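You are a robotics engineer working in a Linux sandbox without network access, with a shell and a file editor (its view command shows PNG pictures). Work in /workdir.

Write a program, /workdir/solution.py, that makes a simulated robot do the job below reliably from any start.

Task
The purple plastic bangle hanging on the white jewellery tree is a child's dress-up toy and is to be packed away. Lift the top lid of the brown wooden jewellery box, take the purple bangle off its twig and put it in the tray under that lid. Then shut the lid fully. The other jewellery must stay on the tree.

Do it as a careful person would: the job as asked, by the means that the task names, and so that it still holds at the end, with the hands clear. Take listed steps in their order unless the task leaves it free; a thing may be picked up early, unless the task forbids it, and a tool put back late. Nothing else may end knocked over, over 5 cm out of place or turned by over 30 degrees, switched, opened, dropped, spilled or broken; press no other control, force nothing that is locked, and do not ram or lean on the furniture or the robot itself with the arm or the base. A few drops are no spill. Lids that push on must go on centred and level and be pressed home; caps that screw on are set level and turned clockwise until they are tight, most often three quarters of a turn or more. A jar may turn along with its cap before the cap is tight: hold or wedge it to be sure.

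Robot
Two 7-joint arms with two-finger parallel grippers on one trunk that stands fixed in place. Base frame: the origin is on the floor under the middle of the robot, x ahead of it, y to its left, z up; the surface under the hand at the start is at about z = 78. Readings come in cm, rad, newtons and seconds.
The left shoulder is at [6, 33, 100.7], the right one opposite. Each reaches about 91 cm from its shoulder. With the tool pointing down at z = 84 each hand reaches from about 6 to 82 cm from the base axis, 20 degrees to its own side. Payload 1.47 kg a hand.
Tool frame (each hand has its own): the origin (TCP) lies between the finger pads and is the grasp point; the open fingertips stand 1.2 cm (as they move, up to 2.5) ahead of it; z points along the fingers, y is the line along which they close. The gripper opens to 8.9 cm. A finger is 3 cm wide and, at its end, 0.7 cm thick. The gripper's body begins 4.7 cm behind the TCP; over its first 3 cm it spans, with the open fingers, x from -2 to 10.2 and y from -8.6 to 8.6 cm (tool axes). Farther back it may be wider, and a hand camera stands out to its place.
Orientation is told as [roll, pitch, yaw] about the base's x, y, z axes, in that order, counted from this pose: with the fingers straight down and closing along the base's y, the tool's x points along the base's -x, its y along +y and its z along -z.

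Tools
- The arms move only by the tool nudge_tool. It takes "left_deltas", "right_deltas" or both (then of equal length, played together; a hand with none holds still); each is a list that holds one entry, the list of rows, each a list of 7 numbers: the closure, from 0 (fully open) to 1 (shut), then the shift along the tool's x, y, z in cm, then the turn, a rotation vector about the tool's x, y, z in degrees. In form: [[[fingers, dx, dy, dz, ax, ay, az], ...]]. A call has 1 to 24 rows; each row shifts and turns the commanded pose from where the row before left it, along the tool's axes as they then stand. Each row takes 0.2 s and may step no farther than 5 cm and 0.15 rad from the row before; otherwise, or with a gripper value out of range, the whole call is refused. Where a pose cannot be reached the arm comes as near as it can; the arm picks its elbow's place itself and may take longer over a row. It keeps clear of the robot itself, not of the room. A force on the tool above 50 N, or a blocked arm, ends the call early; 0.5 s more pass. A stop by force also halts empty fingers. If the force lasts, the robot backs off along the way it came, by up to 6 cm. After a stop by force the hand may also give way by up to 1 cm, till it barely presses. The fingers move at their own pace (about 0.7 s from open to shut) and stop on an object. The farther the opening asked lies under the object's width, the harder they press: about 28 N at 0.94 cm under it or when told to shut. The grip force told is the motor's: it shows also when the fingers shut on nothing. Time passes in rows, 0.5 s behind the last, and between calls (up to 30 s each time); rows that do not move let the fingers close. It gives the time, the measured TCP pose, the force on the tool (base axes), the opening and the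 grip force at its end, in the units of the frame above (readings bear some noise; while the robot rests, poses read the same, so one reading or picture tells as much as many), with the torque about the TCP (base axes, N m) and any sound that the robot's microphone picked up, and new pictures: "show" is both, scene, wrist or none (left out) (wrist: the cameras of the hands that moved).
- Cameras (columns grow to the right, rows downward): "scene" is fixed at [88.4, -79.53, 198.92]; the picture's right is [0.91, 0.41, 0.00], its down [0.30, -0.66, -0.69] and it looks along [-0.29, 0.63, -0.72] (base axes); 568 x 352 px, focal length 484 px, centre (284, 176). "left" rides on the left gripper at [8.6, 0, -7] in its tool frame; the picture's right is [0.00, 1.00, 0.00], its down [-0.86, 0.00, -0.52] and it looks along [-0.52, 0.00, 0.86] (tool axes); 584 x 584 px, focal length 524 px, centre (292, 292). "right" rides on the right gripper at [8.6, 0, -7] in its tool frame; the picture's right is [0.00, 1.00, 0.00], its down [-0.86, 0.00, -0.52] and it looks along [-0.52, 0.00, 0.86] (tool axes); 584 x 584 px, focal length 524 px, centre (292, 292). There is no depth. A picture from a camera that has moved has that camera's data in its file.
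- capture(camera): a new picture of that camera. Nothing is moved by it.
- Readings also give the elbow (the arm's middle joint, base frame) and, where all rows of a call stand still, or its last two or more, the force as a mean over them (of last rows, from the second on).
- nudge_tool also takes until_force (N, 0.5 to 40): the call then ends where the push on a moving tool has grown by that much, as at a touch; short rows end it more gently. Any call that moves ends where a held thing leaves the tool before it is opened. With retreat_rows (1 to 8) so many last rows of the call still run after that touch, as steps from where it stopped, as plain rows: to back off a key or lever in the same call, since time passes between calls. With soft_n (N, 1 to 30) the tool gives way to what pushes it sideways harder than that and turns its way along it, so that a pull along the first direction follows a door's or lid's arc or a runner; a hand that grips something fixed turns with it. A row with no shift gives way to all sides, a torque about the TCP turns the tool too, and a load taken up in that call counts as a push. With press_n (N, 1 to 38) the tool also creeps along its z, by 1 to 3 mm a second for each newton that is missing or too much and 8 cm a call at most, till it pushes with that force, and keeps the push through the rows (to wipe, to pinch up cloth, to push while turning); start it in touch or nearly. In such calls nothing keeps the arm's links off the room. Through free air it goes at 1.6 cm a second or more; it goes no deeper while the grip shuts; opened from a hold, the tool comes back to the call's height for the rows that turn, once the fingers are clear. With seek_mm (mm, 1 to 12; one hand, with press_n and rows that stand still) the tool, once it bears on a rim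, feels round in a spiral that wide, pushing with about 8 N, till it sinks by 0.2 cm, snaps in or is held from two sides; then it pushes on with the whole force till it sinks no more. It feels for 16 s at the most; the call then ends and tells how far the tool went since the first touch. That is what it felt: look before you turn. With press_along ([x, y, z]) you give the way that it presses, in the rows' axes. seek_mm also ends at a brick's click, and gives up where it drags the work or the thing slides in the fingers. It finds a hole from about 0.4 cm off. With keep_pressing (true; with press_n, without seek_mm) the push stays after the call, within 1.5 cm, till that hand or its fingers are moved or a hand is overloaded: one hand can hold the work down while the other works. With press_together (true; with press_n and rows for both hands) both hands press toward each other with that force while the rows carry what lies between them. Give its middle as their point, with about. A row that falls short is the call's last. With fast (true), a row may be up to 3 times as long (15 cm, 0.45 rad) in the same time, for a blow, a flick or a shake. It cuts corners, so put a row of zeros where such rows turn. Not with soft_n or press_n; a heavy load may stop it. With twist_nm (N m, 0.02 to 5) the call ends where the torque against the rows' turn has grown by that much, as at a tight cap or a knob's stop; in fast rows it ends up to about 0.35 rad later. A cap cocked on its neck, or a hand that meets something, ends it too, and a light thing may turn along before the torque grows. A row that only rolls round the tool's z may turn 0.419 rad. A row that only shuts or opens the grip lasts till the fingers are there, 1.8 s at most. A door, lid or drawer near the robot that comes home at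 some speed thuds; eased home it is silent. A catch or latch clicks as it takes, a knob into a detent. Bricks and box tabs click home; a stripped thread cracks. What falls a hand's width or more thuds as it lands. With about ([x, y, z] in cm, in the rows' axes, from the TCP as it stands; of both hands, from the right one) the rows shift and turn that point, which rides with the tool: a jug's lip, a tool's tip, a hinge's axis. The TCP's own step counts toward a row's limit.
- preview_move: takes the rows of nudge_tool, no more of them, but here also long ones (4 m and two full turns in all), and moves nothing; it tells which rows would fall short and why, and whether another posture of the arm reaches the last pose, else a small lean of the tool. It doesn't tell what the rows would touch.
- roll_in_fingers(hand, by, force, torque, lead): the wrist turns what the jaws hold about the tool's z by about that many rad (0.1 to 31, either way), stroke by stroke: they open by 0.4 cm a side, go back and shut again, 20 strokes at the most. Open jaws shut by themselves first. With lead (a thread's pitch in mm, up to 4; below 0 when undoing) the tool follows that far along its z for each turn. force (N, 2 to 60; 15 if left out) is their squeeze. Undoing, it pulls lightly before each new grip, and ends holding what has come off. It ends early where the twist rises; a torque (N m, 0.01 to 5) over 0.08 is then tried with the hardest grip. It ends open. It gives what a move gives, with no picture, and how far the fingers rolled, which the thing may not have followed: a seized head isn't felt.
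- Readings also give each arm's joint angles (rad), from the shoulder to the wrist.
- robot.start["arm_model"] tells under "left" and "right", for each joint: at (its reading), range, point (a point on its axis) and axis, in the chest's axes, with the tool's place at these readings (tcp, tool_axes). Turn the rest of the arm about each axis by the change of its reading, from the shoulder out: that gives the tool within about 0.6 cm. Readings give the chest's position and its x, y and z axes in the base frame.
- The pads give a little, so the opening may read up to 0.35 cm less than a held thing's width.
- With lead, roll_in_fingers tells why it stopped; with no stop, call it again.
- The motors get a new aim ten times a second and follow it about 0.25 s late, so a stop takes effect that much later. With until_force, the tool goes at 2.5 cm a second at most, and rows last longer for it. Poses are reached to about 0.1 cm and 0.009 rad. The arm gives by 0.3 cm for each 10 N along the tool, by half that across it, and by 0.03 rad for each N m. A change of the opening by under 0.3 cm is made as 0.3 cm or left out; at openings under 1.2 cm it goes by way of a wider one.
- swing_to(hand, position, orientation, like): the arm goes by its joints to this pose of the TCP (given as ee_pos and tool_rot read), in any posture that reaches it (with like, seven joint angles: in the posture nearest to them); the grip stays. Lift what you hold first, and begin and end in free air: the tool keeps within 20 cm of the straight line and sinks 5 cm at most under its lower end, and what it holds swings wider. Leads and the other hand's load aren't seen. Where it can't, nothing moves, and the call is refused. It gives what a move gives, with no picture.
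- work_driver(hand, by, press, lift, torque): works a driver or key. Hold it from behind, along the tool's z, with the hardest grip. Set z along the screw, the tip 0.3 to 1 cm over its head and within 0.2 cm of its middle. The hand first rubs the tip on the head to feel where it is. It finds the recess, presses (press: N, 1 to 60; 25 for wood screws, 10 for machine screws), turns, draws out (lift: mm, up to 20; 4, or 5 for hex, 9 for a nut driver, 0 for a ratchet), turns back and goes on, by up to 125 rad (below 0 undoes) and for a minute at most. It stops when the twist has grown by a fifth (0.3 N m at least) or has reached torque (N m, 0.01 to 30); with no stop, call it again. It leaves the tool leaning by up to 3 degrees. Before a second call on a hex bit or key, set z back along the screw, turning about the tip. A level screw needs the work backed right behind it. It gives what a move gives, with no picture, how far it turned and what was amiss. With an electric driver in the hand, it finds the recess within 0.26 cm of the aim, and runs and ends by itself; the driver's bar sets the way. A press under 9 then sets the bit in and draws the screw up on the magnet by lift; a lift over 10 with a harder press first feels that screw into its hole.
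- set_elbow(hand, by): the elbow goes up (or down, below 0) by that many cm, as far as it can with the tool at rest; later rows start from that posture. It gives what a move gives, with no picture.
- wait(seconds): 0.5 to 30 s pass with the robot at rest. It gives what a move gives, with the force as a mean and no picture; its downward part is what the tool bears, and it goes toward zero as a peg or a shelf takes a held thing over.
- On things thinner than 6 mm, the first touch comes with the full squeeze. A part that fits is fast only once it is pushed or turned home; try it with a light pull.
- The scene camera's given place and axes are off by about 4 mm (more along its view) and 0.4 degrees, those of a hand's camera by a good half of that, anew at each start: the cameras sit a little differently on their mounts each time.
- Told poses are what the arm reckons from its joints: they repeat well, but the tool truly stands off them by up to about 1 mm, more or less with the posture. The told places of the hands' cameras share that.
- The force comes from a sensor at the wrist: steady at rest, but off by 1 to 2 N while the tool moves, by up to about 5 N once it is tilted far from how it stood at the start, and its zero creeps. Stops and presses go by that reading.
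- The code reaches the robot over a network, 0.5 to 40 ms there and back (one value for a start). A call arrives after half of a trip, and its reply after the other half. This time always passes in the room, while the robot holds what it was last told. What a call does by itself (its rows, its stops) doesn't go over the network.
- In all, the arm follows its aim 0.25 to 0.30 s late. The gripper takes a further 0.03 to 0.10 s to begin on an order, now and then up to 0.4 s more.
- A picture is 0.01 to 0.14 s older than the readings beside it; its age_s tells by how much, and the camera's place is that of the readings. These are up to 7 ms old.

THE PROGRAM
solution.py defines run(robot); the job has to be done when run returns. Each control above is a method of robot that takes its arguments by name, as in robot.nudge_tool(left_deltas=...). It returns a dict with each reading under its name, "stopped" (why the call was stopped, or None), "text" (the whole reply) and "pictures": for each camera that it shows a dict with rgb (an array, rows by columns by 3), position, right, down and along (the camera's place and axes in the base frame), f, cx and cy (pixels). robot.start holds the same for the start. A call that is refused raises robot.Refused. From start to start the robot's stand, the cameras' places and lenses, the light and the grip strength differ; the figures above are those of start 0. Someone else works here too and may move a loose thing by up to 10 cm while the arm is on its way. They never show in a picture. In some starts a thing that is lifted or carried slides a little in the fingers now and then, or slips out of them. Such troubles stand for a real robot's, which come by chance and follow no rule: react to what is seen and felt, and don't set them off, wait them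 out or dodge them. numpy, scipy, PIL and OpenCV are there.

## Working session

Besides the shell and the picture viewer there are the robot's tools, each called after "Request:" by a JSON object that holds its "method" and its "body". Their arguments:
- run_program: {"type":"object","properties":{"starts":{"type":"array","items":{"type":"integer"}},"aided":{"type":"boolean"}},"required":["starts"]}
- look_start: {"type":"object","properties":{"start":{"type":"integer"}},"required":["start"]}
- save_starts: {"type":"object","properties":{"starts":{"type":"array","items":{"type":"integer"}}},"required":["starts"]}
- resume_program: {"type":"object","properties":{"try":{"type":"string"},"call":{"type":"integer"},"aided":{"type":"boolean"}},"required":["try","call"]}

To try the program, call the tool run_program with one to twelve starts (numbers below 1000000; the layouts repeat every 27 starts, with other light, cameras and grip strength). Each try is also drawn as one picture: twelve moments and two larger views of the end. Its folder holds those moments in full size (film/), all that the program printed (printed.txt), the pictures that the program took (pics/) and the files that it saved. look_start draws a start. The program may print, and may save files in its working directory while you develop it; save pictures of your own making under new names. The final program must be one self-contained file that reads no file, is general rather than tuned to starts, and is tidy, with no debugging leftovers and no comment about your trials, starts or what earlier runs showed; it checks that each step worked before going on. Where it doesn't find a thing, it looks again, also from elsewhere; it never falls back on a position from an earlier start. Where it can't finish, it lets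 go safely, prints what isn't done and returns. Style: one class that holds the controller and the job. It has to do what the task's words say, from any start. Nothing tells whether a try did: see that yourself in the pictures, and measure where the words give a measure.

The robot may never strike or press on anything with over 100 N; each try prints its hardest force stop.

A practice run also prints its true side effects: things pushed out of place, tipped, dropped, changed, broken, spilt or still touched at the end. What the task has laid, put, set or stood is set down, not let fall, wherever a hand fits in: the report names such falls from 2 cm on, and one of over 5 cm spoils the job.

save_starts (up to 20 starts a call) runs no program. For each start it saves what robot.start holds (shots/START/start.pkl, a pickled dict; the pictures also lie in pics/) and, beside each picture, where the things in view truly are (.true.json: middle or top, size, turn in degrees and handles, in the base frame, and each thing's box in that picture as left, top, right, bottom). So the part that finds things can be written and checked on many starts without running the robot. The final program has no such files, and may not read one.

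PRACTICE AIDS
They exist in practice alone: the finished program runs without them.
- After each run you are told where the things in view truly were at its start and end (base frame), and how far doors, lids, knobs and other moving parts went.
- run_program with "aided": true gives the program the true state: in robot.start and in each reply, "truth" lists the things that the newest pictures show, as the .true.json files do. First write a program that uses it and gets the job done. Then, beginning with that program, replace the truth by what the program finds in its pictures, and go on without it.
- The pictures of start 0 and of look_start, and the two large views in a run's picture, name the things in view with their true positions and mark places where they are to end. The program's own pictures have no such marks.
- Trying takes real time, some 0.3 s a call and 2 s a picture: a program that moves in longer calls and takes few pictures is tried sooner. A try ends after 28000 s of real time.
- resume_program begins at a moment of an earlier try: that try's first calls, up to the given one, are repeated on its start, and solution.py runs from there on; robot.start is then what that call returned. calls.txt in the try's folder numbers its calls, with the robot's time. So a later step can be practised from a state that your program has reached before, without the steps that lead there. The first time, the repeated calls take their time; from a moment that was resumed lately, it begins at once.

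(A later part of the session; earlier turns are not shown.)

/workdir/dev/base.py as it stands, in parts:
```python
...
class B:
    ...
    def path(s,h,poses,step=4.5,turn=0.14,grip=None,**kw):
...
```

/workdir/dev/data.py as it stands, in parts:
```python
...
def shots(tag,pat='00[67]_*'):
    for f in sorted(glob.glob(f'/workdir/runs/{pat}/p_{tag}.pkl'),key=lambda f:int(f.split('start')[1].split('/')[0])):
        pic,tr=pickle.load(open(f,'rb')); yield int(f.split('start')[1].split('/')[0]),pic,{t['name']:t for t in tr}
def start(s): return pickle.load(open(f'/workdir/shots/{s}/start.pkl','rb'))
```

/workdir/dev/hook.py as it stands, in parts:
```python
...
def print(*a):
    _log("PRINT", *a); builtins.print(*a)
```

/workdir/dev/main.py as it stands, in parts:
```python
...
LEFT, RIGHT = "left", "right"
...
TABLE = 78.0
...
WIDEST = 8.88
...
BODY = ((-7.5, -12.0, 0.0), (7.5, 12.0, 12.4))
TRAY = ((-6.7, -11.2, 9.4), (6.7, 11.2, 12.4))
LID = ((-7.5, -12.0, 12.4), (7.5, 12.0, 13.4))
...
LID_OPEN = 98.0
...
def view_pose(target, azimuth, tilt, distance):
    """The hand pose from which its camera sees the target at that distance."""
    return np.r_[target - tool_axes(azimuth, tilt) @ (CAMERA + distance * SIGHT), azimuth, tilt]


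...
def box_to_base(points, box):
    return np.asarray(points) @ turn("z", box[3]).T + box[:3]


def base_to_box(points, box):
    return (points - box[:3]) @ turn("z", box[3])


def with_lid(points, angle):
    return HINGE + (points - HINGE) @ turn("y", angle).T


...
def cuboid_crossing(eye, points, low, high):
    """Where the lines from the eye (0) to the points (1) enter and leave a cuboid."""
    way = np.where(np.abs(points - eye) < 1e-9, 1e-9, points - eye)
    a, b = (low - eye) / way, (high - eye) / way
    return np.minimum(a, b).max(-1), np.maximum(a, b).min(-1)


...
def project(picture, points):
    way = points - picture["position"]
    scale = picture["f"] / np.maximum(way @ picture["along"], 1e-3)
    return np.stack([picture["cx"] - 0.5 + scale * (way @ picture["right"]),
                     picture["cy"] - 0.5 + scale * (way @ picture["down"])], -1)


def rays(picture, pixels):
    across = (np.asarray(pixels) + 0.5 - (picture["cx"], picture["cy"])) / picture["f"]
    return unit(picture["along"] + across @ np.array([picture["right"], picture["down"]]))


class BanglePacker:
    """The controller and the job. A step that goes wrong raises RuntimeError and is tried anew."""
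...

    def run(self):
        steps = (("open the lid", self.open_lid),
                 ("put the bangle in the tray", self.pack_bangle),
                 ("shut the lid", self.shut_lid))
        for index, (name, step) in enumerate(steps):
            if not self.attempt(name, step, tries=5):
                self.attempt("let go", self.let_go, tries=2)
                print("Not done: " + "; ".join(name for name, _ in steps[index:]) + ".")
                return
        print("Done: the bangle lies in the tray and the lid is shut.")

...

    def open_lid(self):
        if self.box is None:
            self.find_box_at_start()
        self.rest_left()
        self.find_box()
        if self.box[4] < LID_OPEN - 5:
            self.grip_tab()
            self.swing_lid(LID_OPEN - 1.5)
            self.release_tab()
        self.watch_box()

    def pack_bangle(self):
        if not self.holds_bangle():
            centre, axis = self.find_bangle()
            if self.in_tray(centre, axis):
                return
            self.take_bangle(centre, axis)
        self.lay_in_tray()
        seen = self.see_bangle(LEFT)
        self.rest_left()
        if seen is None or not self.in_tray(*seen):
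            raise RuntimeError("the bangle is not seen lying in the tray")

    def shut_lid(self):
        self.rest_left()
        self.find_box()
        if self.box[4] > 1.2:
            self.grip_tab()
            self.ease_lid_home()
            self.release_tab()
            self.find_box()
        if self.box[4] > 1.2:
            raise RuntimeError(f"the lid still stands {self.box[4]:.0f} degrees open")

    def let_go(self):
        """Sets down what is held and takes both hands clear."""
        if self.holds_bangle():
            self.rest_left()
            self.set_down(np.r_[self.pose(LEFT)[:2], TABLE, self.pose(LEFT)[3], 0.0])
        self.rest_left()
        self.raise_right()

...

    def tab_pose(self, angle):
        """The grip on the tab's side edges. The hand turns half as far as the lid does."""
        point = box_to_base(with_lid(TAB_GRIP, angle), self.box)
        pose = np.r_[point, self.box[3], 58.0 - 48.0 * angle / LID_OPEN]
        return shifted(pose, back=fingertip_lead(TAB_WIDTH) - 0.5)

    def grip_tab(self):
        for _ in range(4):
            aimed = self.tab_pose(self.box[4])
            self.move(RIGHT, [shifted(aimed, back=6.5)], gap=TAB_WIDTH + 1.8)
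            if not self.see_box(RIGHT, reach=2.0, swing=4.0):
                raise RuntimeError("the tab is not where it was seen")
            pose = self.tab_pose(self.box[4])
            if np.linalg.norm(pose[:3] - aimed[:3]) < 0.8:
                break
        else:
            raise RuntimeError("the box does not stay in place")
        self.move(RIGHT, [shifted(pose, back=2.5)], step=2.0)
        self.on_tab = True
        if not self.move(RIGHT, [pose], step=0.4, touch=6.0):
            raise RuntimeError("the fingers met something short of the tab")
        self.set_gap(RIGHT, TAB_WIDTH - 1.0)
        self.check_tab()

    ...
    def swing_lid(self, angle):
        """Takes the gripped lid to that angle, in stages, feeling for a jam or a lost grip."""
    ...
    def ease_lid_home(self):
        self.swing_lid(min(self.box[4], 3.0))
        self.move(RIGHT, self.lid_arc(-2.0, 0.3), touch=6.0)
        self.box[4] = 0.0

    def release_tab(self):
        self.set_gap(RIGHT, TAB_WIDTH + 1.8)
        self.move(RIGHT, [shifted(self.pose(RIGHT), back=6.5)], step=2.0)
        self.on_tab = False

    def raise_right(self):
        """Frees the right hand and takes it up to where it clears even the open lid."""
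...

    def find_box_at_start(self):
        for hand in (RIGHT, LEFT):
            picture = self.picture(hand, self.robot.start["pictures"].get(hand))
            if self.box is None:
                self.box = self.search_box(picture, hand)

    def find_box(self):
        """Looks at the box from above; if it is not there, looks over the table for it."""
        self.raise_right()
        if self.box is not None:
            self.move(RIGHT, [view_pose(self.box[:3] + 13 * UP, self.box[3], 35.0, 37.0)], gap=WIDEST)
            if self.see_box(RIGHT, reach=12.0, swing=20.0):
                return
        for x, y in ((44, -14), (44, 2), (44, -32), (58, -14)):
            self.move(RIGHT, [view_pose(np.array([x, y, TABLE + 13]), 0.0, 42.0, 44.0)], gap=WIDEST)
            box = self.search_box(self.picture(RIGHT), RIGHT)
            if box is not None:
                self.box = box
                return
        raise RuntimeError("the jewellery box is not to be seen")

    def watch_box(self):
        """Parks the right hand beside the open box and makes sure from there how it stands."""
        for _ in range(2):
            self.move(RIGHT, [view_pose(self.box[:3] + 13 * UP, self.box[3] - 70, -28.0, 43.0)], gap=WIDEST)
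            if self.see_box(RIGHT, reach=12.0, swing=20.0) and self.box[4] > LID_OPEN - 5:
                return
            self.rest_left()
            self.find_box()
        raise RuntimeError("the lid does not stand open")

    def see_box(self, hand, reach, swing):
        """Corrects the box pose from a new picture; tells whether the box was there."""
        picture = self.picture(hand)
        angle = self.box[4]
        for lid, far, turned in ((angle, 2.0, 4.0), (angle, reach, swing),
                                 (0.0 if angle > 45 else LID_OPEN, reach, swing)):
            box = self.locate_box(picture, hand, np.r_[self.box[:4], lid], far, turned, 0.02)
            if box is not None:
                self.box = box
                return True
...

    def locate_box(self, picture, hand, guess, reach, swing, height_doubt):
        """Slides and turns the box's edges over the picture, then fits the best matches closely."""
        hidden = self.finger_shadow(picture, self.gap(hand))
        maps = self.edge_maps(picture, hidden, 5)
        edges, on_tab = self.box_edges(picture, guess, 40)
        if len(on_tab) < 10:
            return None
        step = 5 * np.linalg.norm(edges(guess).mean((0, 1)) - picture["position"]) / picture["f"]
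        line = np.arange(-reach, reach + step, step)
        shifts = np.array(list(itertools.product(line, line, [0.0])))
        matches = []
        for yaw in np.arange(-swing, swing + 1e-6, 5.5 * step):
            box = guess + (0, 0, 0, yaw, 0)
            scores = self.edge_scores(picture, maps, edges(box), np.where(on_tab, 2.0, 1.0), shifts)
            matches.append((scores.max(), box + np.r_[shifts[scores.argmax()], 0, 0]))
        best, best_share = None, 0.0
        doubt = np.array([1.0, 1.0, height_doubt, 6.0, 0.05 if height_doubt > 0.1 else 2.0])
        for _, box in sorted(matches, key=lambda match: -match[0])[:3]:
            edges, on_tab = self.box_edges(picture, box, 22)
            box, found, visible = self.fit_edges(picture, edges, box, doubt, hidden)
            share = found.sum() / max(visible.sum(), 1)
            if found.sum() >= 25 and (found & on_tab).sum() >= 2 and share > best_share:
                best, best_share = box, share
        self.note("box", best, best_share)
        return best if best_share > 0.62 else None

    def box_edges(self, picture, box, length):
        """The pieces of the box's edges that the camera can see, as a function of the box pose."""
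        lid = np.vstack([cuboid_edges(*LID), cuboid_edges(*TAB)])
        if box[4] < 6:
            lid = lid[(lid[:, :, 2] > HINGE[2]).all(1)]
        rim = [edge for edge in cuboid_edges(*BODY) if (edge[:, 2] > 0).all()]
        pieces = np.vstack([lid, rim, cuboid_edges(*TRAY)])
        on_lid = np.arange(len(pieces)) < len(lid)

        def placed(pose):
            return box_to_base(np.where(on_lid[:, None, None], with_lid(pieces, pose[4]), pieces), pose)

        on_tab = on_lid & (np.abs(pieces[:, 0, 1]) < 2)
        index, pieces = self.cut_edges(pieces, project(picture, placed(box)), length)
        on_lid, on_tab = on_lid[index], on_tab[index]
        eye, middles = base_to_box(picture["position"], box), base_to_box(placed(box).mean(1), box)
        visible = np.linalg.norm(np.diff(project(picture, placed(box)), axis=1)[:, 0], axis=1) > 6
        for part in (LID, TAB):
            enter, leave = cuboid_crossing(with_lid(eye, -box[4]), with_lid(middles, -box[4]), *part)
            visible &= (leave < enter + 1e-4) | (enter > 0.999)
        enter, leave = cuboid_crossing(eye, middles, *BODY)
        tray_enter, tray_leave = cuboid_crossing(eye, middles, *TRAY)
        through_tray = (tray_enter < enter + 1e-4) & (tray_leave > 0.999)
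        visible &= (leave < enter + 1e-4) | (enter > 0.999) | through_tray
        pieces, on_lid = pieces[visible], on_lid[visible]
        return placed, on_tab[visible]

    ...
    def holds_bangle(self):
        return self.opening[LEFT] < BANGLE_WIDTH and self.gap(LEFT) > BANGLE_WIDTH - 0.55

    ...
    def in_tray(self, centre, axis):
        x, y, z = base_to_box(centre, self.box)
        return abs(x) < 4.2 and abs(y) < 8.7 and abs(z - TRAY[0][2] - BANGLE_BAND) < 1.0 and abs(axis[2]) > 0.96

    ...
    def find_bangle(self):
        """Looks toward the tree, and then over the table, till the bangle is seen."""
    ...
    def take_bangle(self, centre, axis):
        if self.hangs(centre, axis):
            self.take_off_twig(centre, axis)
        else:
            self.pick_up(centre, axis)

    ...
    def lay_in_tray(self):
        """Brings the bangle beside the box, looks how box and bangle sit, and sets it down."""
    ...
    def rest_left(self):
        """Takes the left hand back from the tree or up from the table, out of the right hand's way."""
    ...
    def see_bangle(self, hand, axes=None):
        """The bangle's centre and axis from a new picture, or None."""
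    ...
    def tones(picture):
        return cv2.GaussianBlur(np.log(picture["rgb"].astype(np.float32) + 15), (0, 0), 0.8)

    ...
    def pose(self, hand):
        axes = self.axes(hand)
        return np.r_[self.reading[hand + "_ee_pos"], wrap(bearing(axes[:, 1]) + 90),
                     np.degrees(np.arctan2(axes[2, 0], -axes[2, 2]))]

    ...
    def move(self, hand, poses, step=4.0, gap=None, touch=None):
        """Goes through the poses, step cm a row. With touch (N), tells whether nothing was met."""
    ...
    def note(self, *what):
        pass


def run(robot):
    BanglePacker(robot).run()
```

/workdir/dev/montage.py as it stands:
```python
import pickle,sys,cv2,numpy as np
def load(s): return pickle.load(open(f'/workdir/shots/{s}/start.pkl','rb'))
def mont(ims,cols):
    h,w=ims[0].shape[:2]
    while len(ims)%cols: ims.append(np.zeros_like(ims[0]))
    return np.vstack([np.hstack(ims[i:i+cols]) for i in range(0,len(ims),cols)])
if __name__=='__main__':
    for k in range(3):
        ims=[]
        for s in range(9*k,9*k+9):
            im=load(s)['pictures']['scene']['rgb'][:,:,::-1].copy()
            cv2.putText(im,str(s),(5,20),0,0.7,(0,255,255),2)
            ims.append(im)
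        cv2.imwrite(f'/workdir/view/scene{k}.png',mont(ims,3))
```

```bash
cd /workdir && cut -c1-330 runs/008_start1/log.txt | head -70; ls runs/008_start1 runs/008_start1/pics
```

```text
0.0 mount [0.12 0.03 0.06] 0.875
0.0 box [ 48.83 -13.92  77.8   -0.07   0.01] 0.9019607843137255
0.0 mount [-0.25 -0.06  0.19] 0.875
3.8 move left [  36.   27.  112. -110.    0.] err [-0.05  0.01  0.07  0.02 -0.11] F [-0.1, 0.5, 0.4] gap 8.88 q [ 0.41 -0.57 -0.14  2.11 -0.08  1.6  -1.63]   | lid -0.0 [56.6, -14.0, 90.4] B [ 87.4  11.7 109. ] 1 [ -3.19 -53.59   2.97]
9.2 move right [ 38.41 -13.91 116.54  -0.07  35.  ] err [-1.08 -0.18  1.37 19.7  -3.83] F [-0.7, -1.2, 1.3] gap 8.88 q [ 0.06 -0.82  0.33  2.26  0.26  1.12 -0.03]   | lid -0.0 [56.6, -14.0, 90.4] B [ 87.4  11.7 109. ] 1 [ -3.41 -53.56   2.85]
10.4 move right [ 38.41 -13.91 116.54  -0.07  35.  ] err [ 0.12 -0.03 -0.06 -0.35  0.12] F [-0.4, -1.4, 0.7] gap 8.88 q [-0.11 -0.88  0.53  2.3   0.21  1.06  0.32]   | lid -0.0 [56.6, -14.0, 90.4] B [ 87.4  11.7 109. ] 1 [ -3.42 -53.54   2.85]
10.4 box [ 49.05 -13.8   78.03  -0.38  -0.09] 0.9821428571428571
13.7 move right [ 33.28 -13.7   95.38  -0.38  58.04] err [-0.15 -0.09 -0.04  0.25 -0.06] F [-1.3, -1.9, 1.2] gap 5.02 q [ 0.87 -0.83  0.12  3.03 -1.28  0.74  1.91]   | lid -0.0 [56.6, -14.0, 90.4] B [ 87.4  11.7 109. ] 1 [ -3.41 -53.56   2.85]
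13.7 box [ 48.76 -13.98  78.02   0.01   0.13] 0.9682539682539683
15.1 move right [ 36.39 -13.98  93.33   0.01  57.93] err [ 0.02  0.05  0.13 -0.16 -0.12] F [-1.0, -1.7, 1.7] gap 5.02 q [ 0.75 -0.65  0.07  2.96 -1.54  0.63  2.09]   | lid -0.0 [56.6, -14.0, 90.4] B [ 87.4  11.7 109. ] 1 [ -3.41 -53.55   2.95]
17.1 move right [ 38.5  -13.98  92.     0.01  57.93] err [-0.04 -0.03 -0.07  0.37 -0.12] F [-1.1, -2.0, 1.1] gap 5.02 q [ 0.7  -0.52  0.04  2.91 -1.73  0.59  2.23]   | lid -0.0 [56.6, -14.0, 90.4] B [ 87.4  11.7 109. ] 1 [ -3.41 -53.56   2.85]
18.2 grip right 2.2 gap 3.2 F [-2.0, -3.1, 2.4]  | lid -0.0 [56.6, -14.0, 90.4] B [ 87.4  11.7 109. ] 1 [ -3.41 -53.56   2.85]
22.7 move right [ 41.61 -13.98 100.94   0.01  42.2 ] err [-0.07 -0.01  0.03  0.04  0.2 ] F [-0.4, -3.6, 0.4] gap 3.2 q [ 0.84 -0.64 -0.2   2.69 -0.96  0.66  1.31]   | lid 32.2 [56.6, -14.0, 90.4] B [ 87.4  11.7 109. ] 1 [ -3.42 -53.54   2.85]
27.2 move right [ 48.93 -13.98 107.     0.01  26.47] err [-0.01 -0.02  0.12 -0.05  0.  ] F [-2.1, -4.2, 3.2] gap 3.2 q [ 0.99 -0.37 -0.43  2.22 -0.5   0.92  0.8 ]   | lid 64.5 [56.6, -14.0, 90.4] B [ 87.4  11.7 109. ] 1 [ -3.43 -53.56   2.96]
31.7 move right [ 58.33 -13.98 108.38   0.01  10.73] err [ 0.15 -0.05  0.19 -0.11  0.5 ] F [0.3, -2.8, 4.2] gap 3.2 q [ 0.93  0.15 -0.61  1.61  0.02  1.23  0.33]   | lid 97.1 [56.6, -14.0, 90.4] B [ 87.4  11.7 109. ] 1 [ -3.41 -53.55   2.96]
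33.3 grip right 5.0 gap 4.95 F [-0.1, -0.7, 0.5]  | lid 98.0 [56.6, -14.0, 90.4] B [ 87.4  11.7 109. ] 1 [ -3.41 -53.56   2.85]
34.7 move right [ 57.21 -14.03 114.94  -0.09  11.29] err [-0.07  0.09 -0.31  0.01 -0.52] F [-0.4, -0.6, 0.3] gap 4.95 q [ 0.92  0.14 -0.59  1.44  0.02  1.41  0.34]   | lid 98.0 [56.6, -14.0, 90.4] B [ 87.4  11.7 109. ] 1 [ -3.41 -53.55   2.85]
37.7 move right [ 56.6  -35.51 115.74 -69.99 -28.  ] err [ 0.05  0.02  0.12 -0.07 -0.02] F [1.0, 0.4, 0.0] gap 8.84 q [ 0.14  0.5  -0.72  0.93  0.73  2.13  0.95]   | lid 98.0 [56.6, -14.0, 90.4] B [ 87.4  11.7 109. ] 1 [ -3.41 -53.56   2.85]
37.7 box None 0.0
37.7 box None 0.0
37.7 box [ 50.76 -13.91  78.03  -0.13   0.47] 0.6129032258064516
42.4 move right [ 38.34 -13.98 116.76   0.01  35.  ] err [-0.12 -0.02 -0.13  0.32  0.01] F [-0.4, -1.5, 0.8] gap 8.84 q [ 1.   -0.71 -0.15  2.27 -0.59  1.21  0.97]   | lid 98.0 [56.6, -14.0, 90.4] B [ 87.4  11.7 109. ] 1 [ -3.41 -53.56   2.85]
42.4 box None 0.0
42.4 box None 0.0
42.4 box [ 48.83 -15.05  78.02   0.66   1.9 ] 0.5694444444444444
45.1 move right [ 28.29 -14.   121.94   0.    42.  ] err [0.03 0.   0.   0.02 0.17] F [-0.8, -1.6, 1.0] gap 8.84 q [ 1.03 -0.9   0.1   2.25 -0.57  1.43  1.09]   | lid 98.0 [56.6, -14.0, 90.4] B [ 87.4  11.7 109. ] 1 [ -3.41 -53.55   2.85]
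45.1 box [ 48.99 -14.53  76.79  -0.1   -0.01] 0.5967741935483871
45.1 box None 0.0
49.0 move right [ 28.29   2.   121.94   0.    42.  ] err [ 0.13  0.08  0.03 -0.28 -0.17] F [-0.9, -1.7, 1.1] gap 8.84 q [ 0.97 -0.4   0.31  1.9  -0.58  1.41  1.31]   | lid 98.0 [56.6, -14.0, 90.4] B [ 87.4  11.7 109. ] 1 [ -3.41 -53.56   2.86]
49.0 box [48.75 -3.93 77.91 -2.37  0.  ] 0.5714285714285714
49.0 box None 0.0
53.7 move right [ 28.29 -32.   121.94   0.    42.  ] err [ 0.03 -0.05 -0.07 -0.02 -0.12] F [-1.0, -1.5, 1.0] gap 8.84 q [ 1.03 -1.36 -0.11  2.37 -0.69  1.63  0.76]   | lid 98.0 [56.6, -14.0, 90.4] B [ 87.4  11.7 109. ] 1 [ -3.42 -53.53   2.95]
53.7 box [ 47.78 -16.39  77.47   5.36   0.  ] 0.7017543859649122
58.7 move right [ 57.6  -37.09 115.19 -64.64 -28.  ] err [0.08 0.1  0.22 0.18 0.1 ] F [0.6, 0.5, -0.4] gap 8.84 q [ 0.08  0.7  -0.95  0.67  0.99  2.31  0.84]   | lid 98.0 [56.6, -14.0, 90.4] B [ 87.4  11.7 109. ] 1 [ -3.42 -53.54   2.86]
58.7 box [ 50.14 -14.27  77.47  -0.7   -1.26] 0.6949152542372882
63.0 move right [ 39.72 -14.14 116.21  -0.7   35.  ] err [ 0.02 -0.09 -0.1   0.1   0.24] F [-0.7, -1.2, 0.8] gap 8.84 q [ 2.61  1.07 -2.46  2.27  0.61  1.18  0.  ]   | lid 98.0 [56.6, -14.0, 90.4] B [ 87.4  11.7 109. ] 1 [ -3.42 -53.54   2.86]
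63.0 box [ 49.5  -13.7   77.47  -2.16  -5.27] 0.6
63.0 box [ 49.01 -13.73  77.47   0.52  -2.84] 0.6851851851851852
PRINT Trying to open the lid: the lid does not stand open
64.6 move right [ 38.59 -13.83 116.21   0.52  35.  ] err [ 0.06 -0.03  0.02 -0.25 -0.39] F [-0.7, -1.6, 0.8] gap 8.84 q [ 2.63  1.09 -2.47  2.26  0.6   1.21 -0.01]   | lid 98.0 [56.6, -14.0, 90.4] B [ 87.4  11.7 109. ] 1 [ -3.42 -53.53   2.85]
64.6 box [ 49.81 -13.81  76.8   -0.07   0.71] 0.9642857142857143
67.8 move right [ 34.07 -13.8   94.42  -0.07  57.65] err [ 0.42  0.16  1.26  0.   -1.27] F [-0.9, -2.1, 1.2] gap 4.95 q [ 3.06  2.05 -1.62  2.97  1.5   1.08  0.12]   | lid 98.0 [56.6, -14.0, 90.4] B [ 87.4  11.7 109. ] 1 [ -3.42 -53.54   2.86]
67.8 box [ 47.93 -14.28  76.6   -0.08  -0.25] 0.8350515463917526
68.9 move right [ 32.15 -14.25  93.89  -0.08  58.12] err [ 2.34  0.6   1.79  0.02 -1.74] F [-1.0, -2.1, 1.3] gap 4.95 q [ 3.06  2.05 -1.62  2.97  1.5   1.08  0.12]   | lid 98.0 [56.6, -14.0, 90.4] B [ 87.4  11.7 109. ] 1 [ -3.42 -53.54   2.86]
PRINT Trying to open the lid: the right hand does not reach [ 32. -14.  94.]
70.5 move right [ 34.49 -13.65 113.    -0.06  40.  ] err [ 0.04  0.1   0.01  0.08 -0.06] F [-0.8, -2.0, 1.2] gap 4.95 q [ 2.53  1.49 -2.47  2.44  0.86  1.33 -0.13]   | lid 98.0 [56.6, -14.0, 90.4] B [ 87.4  11.7 109. ] 1 [ -3.43 -53.54   2.86]
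71.3 move right [ 37.51 -14.26 115.33  -0.08  35.  ] err [ 0.04 -0.02 -0.01 -0.19 -0.28] F [-0.6, -1.3, 0.8] gap 8.84 q [ 2.42  1.3  -2.47  2.29  0.81  1.38 -0.16]   | lid 98.0 [56.6, -14.0, 90.4] B [ 87.4  11.7 109. ] 1 [ -3.43 -53.54   2.95]
71.3 box [ 49.92 -13.81  76.95  -0.09  -0.31] 0.9583333333333334
73.5 move right [ 34.14 -13.79  94.22  -0.09  58.15] err [ 0.37 -0.04  1.64  0.27 -1.66] F [-1.2, -1.9, 1.5] gap 4.95 q [ 3.06  2.06 -1.63  2.97  1.5   1.08  0.11]   | lid 98.0 [56.6, -14.0, 90.4] B [ 87.4  11.7 109. ] 1 [ -3.42 -53.53   2.85]
PRINT Trying to open the lid: the right hand does not reach [ 34. -14.  94.]
75.3 move right [ 34.51 -13.83 113.     0.18  40.  ] err [ 0.03  0.    0.04 -0.3  -0.12] F [-0.4, -1.7, 0.9] gap 4.95 q [ 2.53  1.49 -2.47  2.45  0.86  1.33 -0.14]   | lid 98.0 [56.6, -14.0, 90.4] B [ 87.4  11.7 109. ] 1 [ -3.42 -53.53   2.86]
76.3 move right [ 39.5  -13.8  115.69  -0.09  35.  ] err [ 0.02  0.04  0.   -0.06  0.12] F [-0.7, -1.7, 1.1] gap 8.84 q [ 2.38  1.25 -2.43  2.25  0.84  1.34 -0.17]   | lid 98.0 [56.6, -14.0, 90.4] B [ 87.4  11.7 109. ] 1 [ -3.42 -53.53   2.95]
76.3 box None 0.0
76.3 box None 0.0
76.3 box None 0.0
80.0 move right [ 28.29 -14.   121.94   0.    42.  ] err [ 0.04 -0.1  -0.09  0.19 -0.17] F [-0.6, -1.9, 1.1] gap 8.84 q [ 2.54  1.47 -2.69  2.23  0.7   1.54 -0.1 ]   | lid 98.0 [56.6, -14.0, 90.4] B [ 87.4  11.7 109. ] 1 [ -3.42 -53.54   2.96]
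80.0 box [ 49.01 -14.55  77.18   0.09   0.  ] 0.5967741935483871
80.0 box None 0.0
85.4 move right [ 28.29   2.   121.94   0.    42.  ] err [ 0.01  0.02 -0.07  0.05 -0.  ] F [-0.8, -1.4, 1.0] gap 8.84 q [ 2.68  1.2  -2.33  1.91  0.59  1.41  0.39]   | lid 98.0 [56.6, -14.0, 90.4] B [ 87.4  11.7 109. ] 1 [ -3.43 -53.54   2.86]
85.4 box [48.69 -3.95 78.4  -2.76  0.  ] 0.5714285714285714
85.4 box None 0.0
91.3 move right [ 28.29 -32.   121.94   0.    42.  ] err [-0.13  0.02  0.05  0.15  0.11] F [-0.6, -1.9, 1.0] gap 8.84 q [ 2.62  1.36 -3.04  2.41  0.42  1.41 -0.39]   | lid 98.0 [56.6, -14.0, 90.4] B [ 87.4  11.7 109. ] 1 [ -3.42 -53.54   2.85]
91.3 box [ 47.3  -15.95  77.89   7.33  -0.01] 0.6140350877192983
91.3 box None 0.0
96.4 move right [ 42.29 -14.   121.94   0.    42.  ] err [ 0.12 -0.05 -0.07 -0.04 -0.12] F [-1.0, -2.0, 1.3] gap 8.84 q [ 2.46  1.07 -2.46  2.13  0.69  1.17 -0.09]   | lid 98.0 [56.6, -14.0, 90.4] B [ 87.4  11.7 109. ] 1 [ -3.42 -53.53   2.85]
96.4 box [ 49.87 -13.09  76.45   0.12  -0.  ] 0.8
99.4 move right [ 34.1  -13.13  93.83   0.12  58.  ] err [ 0.61 -0.03  1.8  -0.06 -0.82] F [-1.0, -2.1, 1.7] gap 4.95 q [ 3.06  2.   -1.61  2.96  1.49  1.01  0.13]   | lid 98.0 [56.6, -14.0, 90.4] B [ 87.4  11.7 109. ] 1 [ -3.42 -53.54   2.85]
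PRINT Trying to open the lid: the right hand does not reach [ 34. -13.  94.]
101.8 move right [ 34.71 -13.16 113.     0.05  40.  ] err [ 0.06  0.1  -0.05  0.15 -0.41] F [-1.0, -1.6, 1.0] gap 4.95 q [ 2.56  1.46 -2.45  2.44  0.84  1.31 -0.11]   | lid 98.0 [56.6, -14.0, 90.4] B [ 87.4  11.7 109. ] 1 [ -3.43 -53.54   2.85]
102.8 move right [ 39.46 -13.12 115.19   0.12  35.  ] err [-0.02  0.03 -0.   -0.14  0.24] F [-0.4, -1.8, 0.9] gap 8.84 q [ 2.41  1.25 -2.41  2.25  0.82  1.32 -0.14]   | lid 98.0 [56.6, -14.0, 90.4] B [ 87.4  11.7 109. ] 1 [ -3.42 -53.54   2.85]
runs/008_start1:
calls.txt
film
film.png
log.txt
pics
printed.txt
solution.py

runs/008_start1/pics:
000_left.json
000_left.png
000_right.json
000_right.png
000_scene.json
000_scene.png
005_right.json
005_right.png
007_right.json
007_right.png
021_right.json
021_right.png
023_right.json
023_right.png
026_right.json
026_right.png
028_right.json
028_right.png
031_right.json
031_right.png
033_right.json
033_right.png
036_right.json
036_right.png
038_right.json
038_right.png
040_right.json
040_right.png
045_right.json
045_right.png
050_right.json
050_right.png
052_right.json
052_right.png
055_right.json
055_right.png
058_right.json
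058_right.png
061_right.json
061_right.png
066_right.json
066_right.png
```

```bash
cd /workdir && cat dev/sheet.py; python3 dev/sheet.py view/a.png 4 400 runs/008_start1/pics/{005,007,021,023,026,028,031,033,036,038,040,045}_right.png; cut -c1-250 runs/008_start3/log.txt | grep -v "^[0-9.]* move" | head -40
```

```text
import sys,glob,cv2,numpy as np
sys.path.insert(0,'/workdir/dev')
from montage import mont
out=sys.argv[1]; cols=int(sys.argv[2]); sz=int(sys.argv[3]); ims=[]
for f in sys.argv[4:]:
    im=cv2.imread(f); h,w=im.shape[:2]; k=sz/max(h,w)
    im=cv2.resize(im,None,fx=k,fy=k,interpolation=cv2.INTER_AREA if k<1 else cv2.INTER_CUBIC)
    c=np.zeros((sz,sz,3),np.uint8); c[:im.shape[0],:im.shape[1]]=im[:sz,:sz]
    cv2.putText(c,'/'.join(f.split('/')[-3::2]),(5,15),0,0.45,(0,255,255),1); ims.append(c)
cv2.imwrite(out,mont(ims,cols))
0.0 mount [-0.19  0.18  0.33] 0.8387096774193549
0.0 box [44.09 -8.97 77.91 -0.27 -0.01] 0.859375
0.0 mount [ 0.26 -0.04 -0.36] 0.875
10.4 box [44.   -9.08 77.92 -0.2   0.55] 0.9642857142857143
13.3 box [43.97 -9.11 77.91 -0.14  0.18] 0.967741935483871
18.1 grip right 2.2 gap 3.19 F [-1.2, 1.6, 0.8]  | lid -0.0 [51.6, -9.0, 90.4] B [ 82.4  16.7 109. ] 1 [ -6.54 -47.07   3.  ]
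33.0 grip right 5.0 gap 5.05 F [-0.3, 0.2, 0.4]  | lid 98.0 [51.6, -9.0, 90.4] B [ 82.4  16.7 109. ] 1 [ -6.54 -47.07   3.  ]
37.4 box None 0.0
37.4 box None 0.0
37.4 box [45.6  -9.1  77.91  0.5   0.86] 0.6825396825396826
41.9 box [ 43.9  -10.07  77.91  -0.07  -4.12] 0.7169811320754716
45.9 box [45.81 -9.36 77.91 -3.31 -4.48] 0.625
49.7 box [43.93 -9.11 77.9  -0.1  -5.25] 0.8352941176470589
PRINT Trying to open the lid: the lid does not stand open
50.9 box [43.95 -9.11 77.9  -0.05 -7.56] 0.8709677419354839
53.1 box [ 43.95 -10.15  77.9    0.07  -7.22] 0.8095238095238095
54.3 box [43.99 -9.14 77.9   0.02 -7.21] 0.8181818181818182
55.4 box [43.99 -7.06 77.89  0.03 -7.25] 0.7789473684210526
56.5 box [44.   -5.86 77.89  0.03 -7.3 ] 0.7954545454545454
PRINT Trying to open the lid: the box does not stay in place
59.7 box [43.97 -7.27 77.89  0.04 -8.42] 0.5432098765432098
59.7 box [ 43.98  -9.13  77.89   0.03 -10.28] 0.7560975609756098
62.4 box [43.98 -6.94 77.89  0.04 -8.59] 0.8591549295774648
63.6 box [43.99 -6.61 77.89  0.03 -8.12] 0.9310344827586207
68.3 grip right 2.2 gap 2.17 F [-3.5, 0.0, 0.7]  | lid 98.0 [51.6, -9.0, 90.4] B [ 82.4  16.7 109. ] 1 [ -6.53 -47.07   3.  ]
PRINT Trying to open the lid: the tab is not in the fingers
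69.7 grip right 5.0 gap 4.96 F [-1.0, 1.2, 0.4]  | lid 98.0 [51.6, -9.0, 90.4] B [ 82.4  16.7 109. ] 1 [ -6.53 -47.07   3.  ]
74.0 box None 0.0
74.0 box None 0.0
74.0 box None 0.0
76.6 box [44.07 -9.09 76.88 -0.34 -0.01] 0.84375
79.6 box [42.54 -8.39 76.88 -0.13 -0.59] 0.90625
80.8 box [42.25 -6.42 76.88 -0.11 -0.8 ] 0.9142857142857143
82.0 box [42.05 -5.97 76.88 -0.14 -0.19] 0.8548387096774194
86.7 grip right 2.2 gap 2.17 F [-1.0, 1.3, 0.6]  | lid 98.0 [51.6, -9.0, 90.4] B [ 82.4  16.7 109. ] 1 [ -6.53 -47.07   3.  ]
PRINT Trying to open the lid: the tab is not in the fingers
88.1 grip right 5.0 gap 4.96 F [-1.0, 1.3, 0.5]  | lid 98.0 [51.6, -9.0, 90.4] B [ 82.4  16.7 109. ] 1 [ -6.53 -47.07   3.  ]
92.1 box [44.04 -7.3  76.87 -0.24 -0.7 ] 0.6891891891891891
94.3 box [42.48 -6.19 76.87 -0.17 -0.69] 0.9375
95.4 box [42.25 -5.99 76.87 -0.16 -0.85] 0.8833333333333333
```

View /workdir/view/a.png

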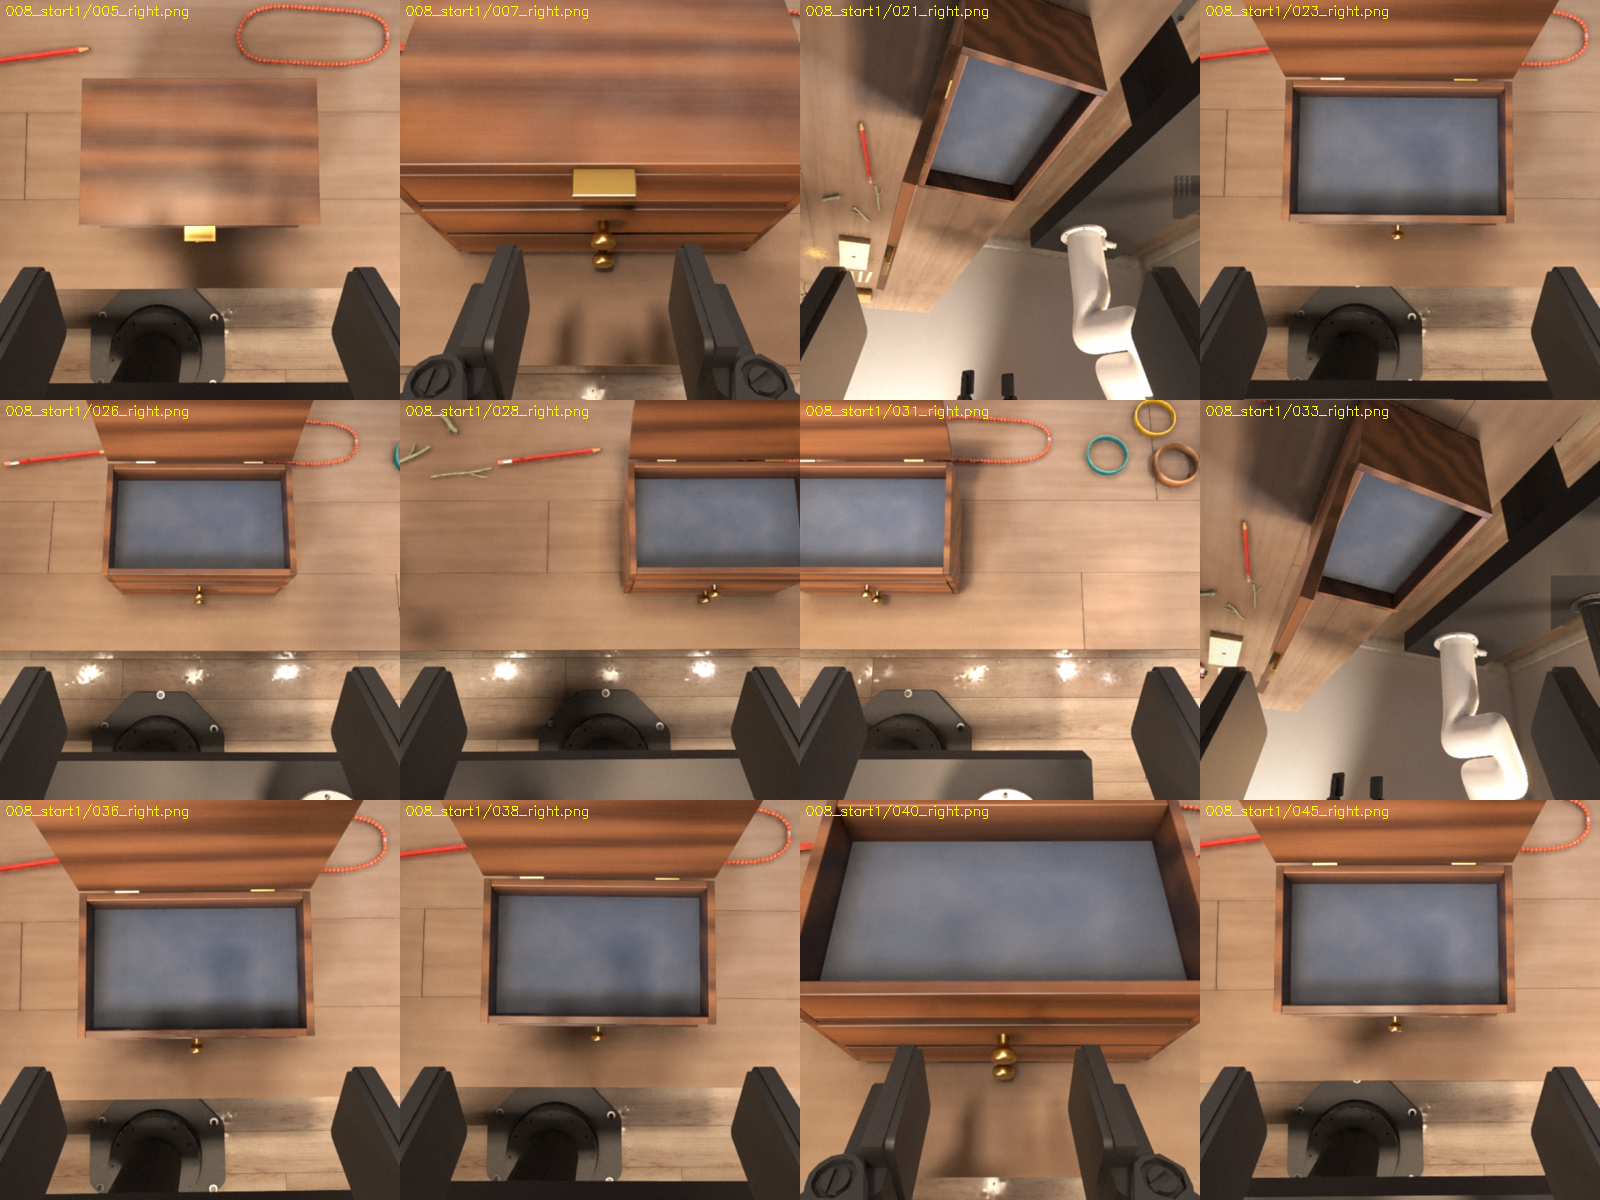

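```bash
cd /workdir && cat dev/data.py dev/truth.py | head -80; python3 - <<'E'
import pickle,numpy as np
s=pickle.load(open('shots/1/start.pkl','rb'))
for h in ('left','right'):
    print(h,{k:np.round(v,2).tolist() for k,v in s['arm_model'][h].items()})
E
```

```text
import glob,pickle,numpy as np,sys
sys.path.insert(0,'/workdir/dev')
np.set_printoptions(precision=2,suppress=True,linewidth=200)
def shots(tag,pat='00[67]_*'):
    for f in sorted(glob.glob(f'/workdir/runs/{pat}/p_{tag}.pkl'),key=lambda f:int(f.split('start')[1].split('/')[0])):
        pic,tr=pickle.load(open(f,'rb')); yield int(f.split('start')[1].split('/')[0]),pic,{t['name']:t for t in tr}
def start(s): return pickle.load(open(f'/workdir/shots/{s}/start.pkl','rb'))
import json,pickle,sys
def truth(s):
    d={}
    for c in ('scene','left','right'):
        for t in json.load(open(f'/workdir/shots/{s}/pics/000_{c}.true.json'))['things']:
            d.setdefault(t['name'],t)
    return d
if __name__=='__main__':
  for s in range(40):
    d=truth(s); st=pickle.load(open(f'/workdir/shots/{s}/start.pkl','rb'))
    b=d.get('purple bangle',{}); x=d.get('jewellery box',{}); l=d.get('jewellery box lid',{}); t=d.get('top tray of the jewellery box',{})
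    print(s,'B',b.get('centre'),b.get('size'),b.get('yaw'),b.get('tilt'),'| box',x.get('centre'),x.get('size'),x.get('yaw'),'h',l.get('handles'),l.get('shut_open'),t.get('top'),t.get('size'),t.get('yaw'),len(d))
  print(truth(1))
  for s in range(0,40,4):
    st=pickle.load(open(f'/workdir/shots/{s}/start.pkl','rb'))
    print(s,st['left_ee_pos'],st['right_ee_pos'],st['chest position'],st['pictures']['scene']['position'],st['pictures']['scene']['f'],st['pictures']['left']['f'],st['pictures']['right']['f'],st['pictures']['left']['rgb'].shape)Traceback (most recent call last):
  File "<stdin>", line 4, in <module>
    return _wrapfunc(a, 'round', decimals=decimals, out=out)
    return _wrapit(obj, method, *args, **kwds)
    result = getattr(arr, method)(*args, **kwds)
numpy._core._exceptions._UFuncOutputCastingError: Cannot cast ufunc 'multiply' output from dtype('float64') to dtype('bool') with casting rule 'same_kind'
```

```bash
cd /workdir && python3 - <<'E'
import sys; sys.path.insert(0,'dev')
from data import *
import main as M, cv2
s=start(1)
print(s['arm_model']['right'])
for tag in ('pre0','pre','open','c1','c2','c3','placed','pre2','shut','end'):
    out=[]
    for n,pic,T in shots(tag):
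        cx,cy=[(44,-9),(49,-14),(44,-14)][n%3]
        closed = tag in ('pre0','pre','shut','end')
        g=np.array([(cx+x,cy+y,91.4 if closed else 87.4) for x in np.linspace(-3,4,6) for y in np.linspace(-8,8,9)])
        px=M.project(pic,g).round().astype(int); ok=((px>=0)&(px<584)).all(1)
        if ok.sum()<5: continue
        t=M.BanglePacker.tones(pic)[px[ok,1],px[ok,0]]
        w=t[:,0]-t[:,2]
        out.append(np.median(w))
    print(tag,np.array(out))
E
```

```text
{'at': [0.795, -0.34872, -0.07243, 1.40167, -0.0295, 2.08619, -2.43055], 'range': [[-3.05433, 3.05433], [-2.02458, 2.05949], [-3.05433, 3.05433], [-0.05236, 3.15905], [-3.05433, 3.05433], [-1.65806, 3.10669], [-3.05433, 3.05433]], 'point': [[6.0, -33.0, 0.0], [6.0, -33.0, 0.0], [-1.01, -40.15, 27.54], [2.71, -36.9, 29.33], [22.48, -20.1, 52.98], [22.48, -20.1, 52.98], [28.25, -15.13, 43.29]], 'axis': [[0.0, 0.0, 1.0], [-0.7139, 0.7003, 0.0], [-0.2393, -0.2439, 0.9398], [-0.6644, 0.747, 0.0247], [0.6577, 0.5686, 0.4941], [-0.6536, 0.7568, -0.0009], [0.0017, 0.0002, -1.0]], 'slides': [False, False, False, False, False, False, False], 'tcp': [28.27, -15.12, 28.31], 'tool_axes': [[-1.0, -0.0012, -0.0017], [-0.0012, 1.0, 0.0002], [0.0017, 0.0002, -1.0]]}
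pre0 [0.62 0.58 0.62 0.46 0.58 0.46 0.62 0.52 0.51 0.57 0.7  0.52 0.53 0.64]
pre [0.61 0.57 0.55 0.41 0.46 0.43 0.6  0.47 0.45 0.56 0.65 0.45 0.48 0.64]
open [-0.06 -0.12 -0.07 -0.21 -0.12 -0.22 -0.04 -0.14 -0.19 -0.1   0.02 -0.16 -0.13 -0.02]
c1 []
c2 []
c3 [-0.05 -0.15 -0.08 -0.12 -0.2  -0.23 -0.1  -0.17 -0.16 -0.13 -0.01 -0.17 -0.11 -0.05]
placed [-0.06 -0.15 -0.08 -0.13 -0.18 -0.23 -0.11 -0.19 -0.17 -0.15 -0.03 -0.19 -0.13 -0.05]
pre2 [-0.03 -0.09 -0.05 -0.19 -0.09 -0.2  -0.01 -0.12 -0.17 -0.08  0.04 -0.14 -0.11 -0.  ]
shut [0.61 0.56 0.55 0.41 0.47 0.42 0.59 0.47 0.45 0.56 0.65 0.45 0.49 0.64]
end [0.62 0.58 0.61 0.46 0.57 0.48 0.62 0.52 0.51 0.58 0.7  0.52 0.54 0.65]
```

```bash
cd /workdir && python3 - <<'E'
import re
p='dev/main.py'; s=open(p).read()
def rep(a,b):
    global s
    assert s.count(a)==1,(s.count(a),a)
    s=s.replace(a,b)
def between(a,b,new):
    global s
    i=s.index(a); j=s.index(b,i); s=s[:i]+new+s[j:]

between('    def open_lid(self):','    def let_go(self):','''    def open_lid(self):
        """Leaves the lid standing open and the right hand parked where it sees into the tray."""
        self.find_box()
        if not self.lid_stands_open():
            self.grip_tab()
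            self.swing_lid(LID_OPEN - 1.5)
            self.release_tab()
            self.find_box()
        if not self.lid_stands_open():
            raise RuntimeError("the lid does not stand open")

    def pack_bangle(self):
        if not self.holds_bangle():
            centre, axis = self.find_bangle()
            if self.in_tray(centre, axis):
                return
            self.take_bangle(centre, axis)
        self.lay_in_tray()
        self.rest_left()
        self.open_lid()
        seen = self.see_bangle(RIGHT)
        if seen is None or not self.in_tray(*seen):
            raise RuntimeError("the bangle is not seen lying in the tray")

    def shut_lid(self):
        self.find_box()
        if not self.lid_is_shut():
            self.grip_tab()
            self.ease_lid_home()
            self.release_tab()
            if not self.see_box(reach=2.0, swing=4.0) or not self.lid_is_shut():
                raise RuntimeError("the lid is not seen to be shut")
            self.raise_right()

''')
rep('''    def tab_pose(self, angle):''','''    def lid_stands_open(self):
        return self.box[4] > LID_OPEN - 5

    def lid_is_shut(self):
        return self.box[4] < 1.2

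    def tab_pose(self, angle):''')
rep('''    def grip_tab(self):
        for _ in range(4):''','''    def grip_tab(self):
        self.rest_left()
        for _ in range(4):''')
rep('self.see_box(RIGHT, reach=2.0, swing=4.0)','self.see_box(reach=2.0, swing=4.0)')
between('    def find_box_at_start(self):','    def locate_box(','''    def find_box_at_start(self):
        for hand in (RIGHT, LEFT):
            picture = self.picture(hand, self.robot.start["pictures"].get(hand))
            if self.box is None:
                self.box = self.search_box(picture, hand)

    def find_box(self):
        """Takes the right hand to where it sees the box well, and reads the box's pose from there."""
        self.raise_right()
        for _ in range(3):
            if self.box is None:
                self.scan_for_box()
            view = self.box_view()
            if not self.lid_stands_open():
                self.rest_left()
            self.move(RIGHT, [view], gap=WIDEST)
            if not self.see_box(reach=12.0, swing=20.0):
                self.scan_for_box()
            elif np.abs(self.box_view() - view).max() < 4:
                return
        raise RuntimeError("the box is not seen clearly")

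    def box_view(self):
        """A shut box is viewed from above, an open one from its right, out of the left hand's way."""
        if self.lid_stands_open():
            return view_pose(box_to_base((2.0, 0.0, 18.0), self.box), self.box[3] - 105, -28.0, 42.0)
        return view_pose(box_to_base((0.0, 0.0, 13.0), self.box), self.box[3], 35.0, 37.0)

    def scan_for_box(self):
        self.rest_left()
        for x, y in ((46, -14), (46, 0), (46, -30), (58, -14)):
            self.move(RIGHT, [view_pose(np.array([x, y, TABLE + 13]), 0.0, 42.0, 44.0)], gap=WIDEST)
            box = self.search_box(self.picture(RIGHT), RIGHT)
            if box is not None:
                self.box = box
                return
        raise RuntimeError("the jewellery box is not to be seen")

    def see_box(self, reach, swing):
        """Corrects the box pose from a new picture of the right hand; tells whether the box was there."""
        picture = self.picture(RIGHT)
        angle = self.box[4]
        for lid, far, turned in ((angle, 2.0, 4.0), (angle, reach, swing),
                                 (0.0 if angle > 45 else LID_OPEN, reach, swing)):
            box = self.locate_box(picture, RIGHT, np.r_[self.box[:4], lid], far, turned, 0.02)
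            if box is not None:
                self.box = box
                return True
        return False

    def search_box(self, picture, hand):
        """Looks for the box anywhere in the picture."""
        ray = rays(picture, (picture["cx"], 0.8 * picture["cy"]))
        middle = picture["position"] + ray * (TABLE + 13 - picture["position"][2]) / ray[2]
        for lid in (0.0, LID_OPEN):
            box = self.locate_box(picture, hand, np.r_[middle[:2], TABLE, 0.0, lid], 22.0, 40.0, 0.5)
            if box is not None:
                return box
        return None

''')
rep('''            if found.sum() >= 25 and (found & on_tab).sum() >= 2 and share > best_share:
                best, best_share = box, share
''','''            tab_seen = (found & on_tab).sum() >= 2 or (box[4] > 45 and (visible & on_tab).sum() < 4)
            if found.sum() >= 25 and tab_seen and share > best_share and self.colours_agree(picture, box, hidden):
                best, best_share = box, share
''')
rep('''    def box_edges(self, picture, box, length):''','''    def colours_agree(self, picture, box, hidden):
        """Whether the tray's floor shows its grey lining, and brown wood where the lid covers it."""
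        floor = np.array(list(itertools.product(np.linspace(-6, 6, 9), np.linspace(-10, 10, 15), [TRAY[0][2]])))
        eye = base_to_box(picture["position"], box)
        enter, leave = cuboid_crossing(with_lid(eye, -box[4]), with_lid(floor, -box[4]), *LID)
        covered = (enter < leave) & (enter < 1)
        behind_wall = cuboid_crossing(eye, floor, *TRAY)[0] > cuboid_crossing(eye, floor, *BODY)[0] + 1e-4
        pixels = np.round(project(picture, box_to_base(floor, box))).astype(int)
        column, row = np.clip(pixels, 0, np.array(hidden.shape[::-1]) - 1).T
        telling = (pixels[:, 0] == column) & (pixels[:, 1] == row) & ~hidden[row, column] & (covered | ~behind_wall)
        red, _, blue = self.tones(picture)[row, column].T
        self.note("colours", telling.sum(), ((red - blue > 0.22) == covered)[telling].mean())
        return ((red - blue > 0.22) == covered)[telling].sum() > 0.6 * telling.sum()

    def box_edges(self, picture, box, length):''')
rep('''            self.watch_box()
            if np.linalg.norm(self.box[:2] - aimed[:2]) < 2:
                break
''','''            self.open_lid()
            if np.linalg.norm(self.box[:2] - aimed[:2]) < 2 and np.linalg.norm(self.pose(LEFT)[:3] - beside[:3]) < 2:
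                break
        else:
            raise RuntimeError("the box does not stay in place")
''')
rep('''    def run(self):
        steps''','''    def run(self):
        self.find_box_at_start()
        steps''')
open(p,'w').write(s)
E
cat dev/main.py dev/hook.py > solution.py
```

```text
(no output)
```

Request:
{"method": "run_program", "body": {"starts": [1,3], "aided": true}}

```text
start 1: the program ran to its end; ended at 116 s after 59 calls; force stops 0; side effects: none; picture: runs/009_start1/film.png
truly, at the start (base frame, cm): jewellery box lid middle [49.0, -14.0, 90.9], turned to -0.0 degrees (shut 0.0, open 98.0); purple bangle middle [87.4, 11.7, 109.0], turned -113.0 degrees; top tray of the jewellery box top [49.0, -14.0, 87.4], turned -90.0 degrees
truly, at the end (base frame, cm): jewellery box lid middle [48.7, -13.6, 90.9], turned to -0.0 degrees (shut 0.0, open 98.0); purple bangle middle [48.0, -9.5, 88.0], turned 90.0 degrees; top tray of the jewellery box top [48.8, -13.6, 87.4], turned -89.0 degrees; upper drawer of the jewellery box middle [46.8, -13.6, 84.1], slid to 0.0 (shut 0.0, open 10.0); jewellery box middle [48.8, -13.6, 84.2], turned -89.0 degrees; lower drawer of the jewellery box middle [46.8, -13.6, 79.9], slid to 0.0 (shut 0.0, open 10.0)
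truly, parts that move: jewellery box lid turns from 0 (shut) to 98 (open) degrees: -0 at the start, -0 to 98 on the way, -0 at the end; upper drawer of the jewellery box slides from 0 (shut) to 100 (open) mm: 0 at the start, 0 to 0 on the way, 0 at the end; lower drawer of the jewellery box slides from 0 (shut) to 100 (open) mm: 0 at the start, 0 to 0 on the way, 0 at the end
Done: the bangle lies in the tray and the lid is shut.

start 3: the program ran to its end; ended at 114 s after 59 calls; force stops 0; side effects: none; picture: runs/009_start3/film.png
truly, at the start (base frame, cm): jewellery box lid middle [44.0, -9.0, 90.9], turned to -0.0 degrees (shut 0.0, open 98.0); purple bangle middle [82.4, 16.7, 109.0], turned -113.0 degrees; top tray of the jewellery box top [44.0, -9.0, 87.4], turned -90.0 degrees; upper drawer of the jewellery box middle [42.0, -9.0, 84.1], slid to 0.0 (shut 0.0, open 10.0); jewellery box middle [44.0, -9.0, 84.2], turned -90.0 degrees
truly, at the end (base frame, cm): jewellery box lid middle [43.7, -9.2, 90.9], turned to -0.0 degrees (shut 0.0, open 98.0); purple bangle middle [42.9, -5.2, 88.0], turned 90.0 degrees; top tray of the jewellery box top [43.8, -9.2, 87.4], turned -90.0 degrees; upper drawer of the jewellery box middle [41.8, -9.2, 84.1], slid to 0.0 (shut 0.0, open 10.0); jewellery box middle [43.8, -9.2, 84.2], turned -90.0 degrees; lower drawer of the jewellery box middle [41.8, -9.2, 79.9], slid to 0.0 (shut 0.0, open 10.0); twig offcut middle [56.5, 29.4, 78.2], turned -82.0 degrees; pencil middle [60.0, 15.0, 78.4], turned -82.0 degrees; twig offcut middle [60.9, 38.6, 78.2], turned -60.0 degrees
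truly, parts that move: jewellery box lid turns from 0 (shut) to 98 (open) degrees: -0 at the start, -0 to 98 on the way, -0 at the end; upper drawer of the jewellery box slides from 0 (shut) to 100 (open) mm: 0 at the start, 0 to 0 on the way, 0 at the end; lower drawer of the jewellery box slides from 0 (shut) to 100 (open) mm: 0 at the start, 0 to 0 on the way, 0 at the end
Done: the bangle lies in the tray and the lid is shut.
```

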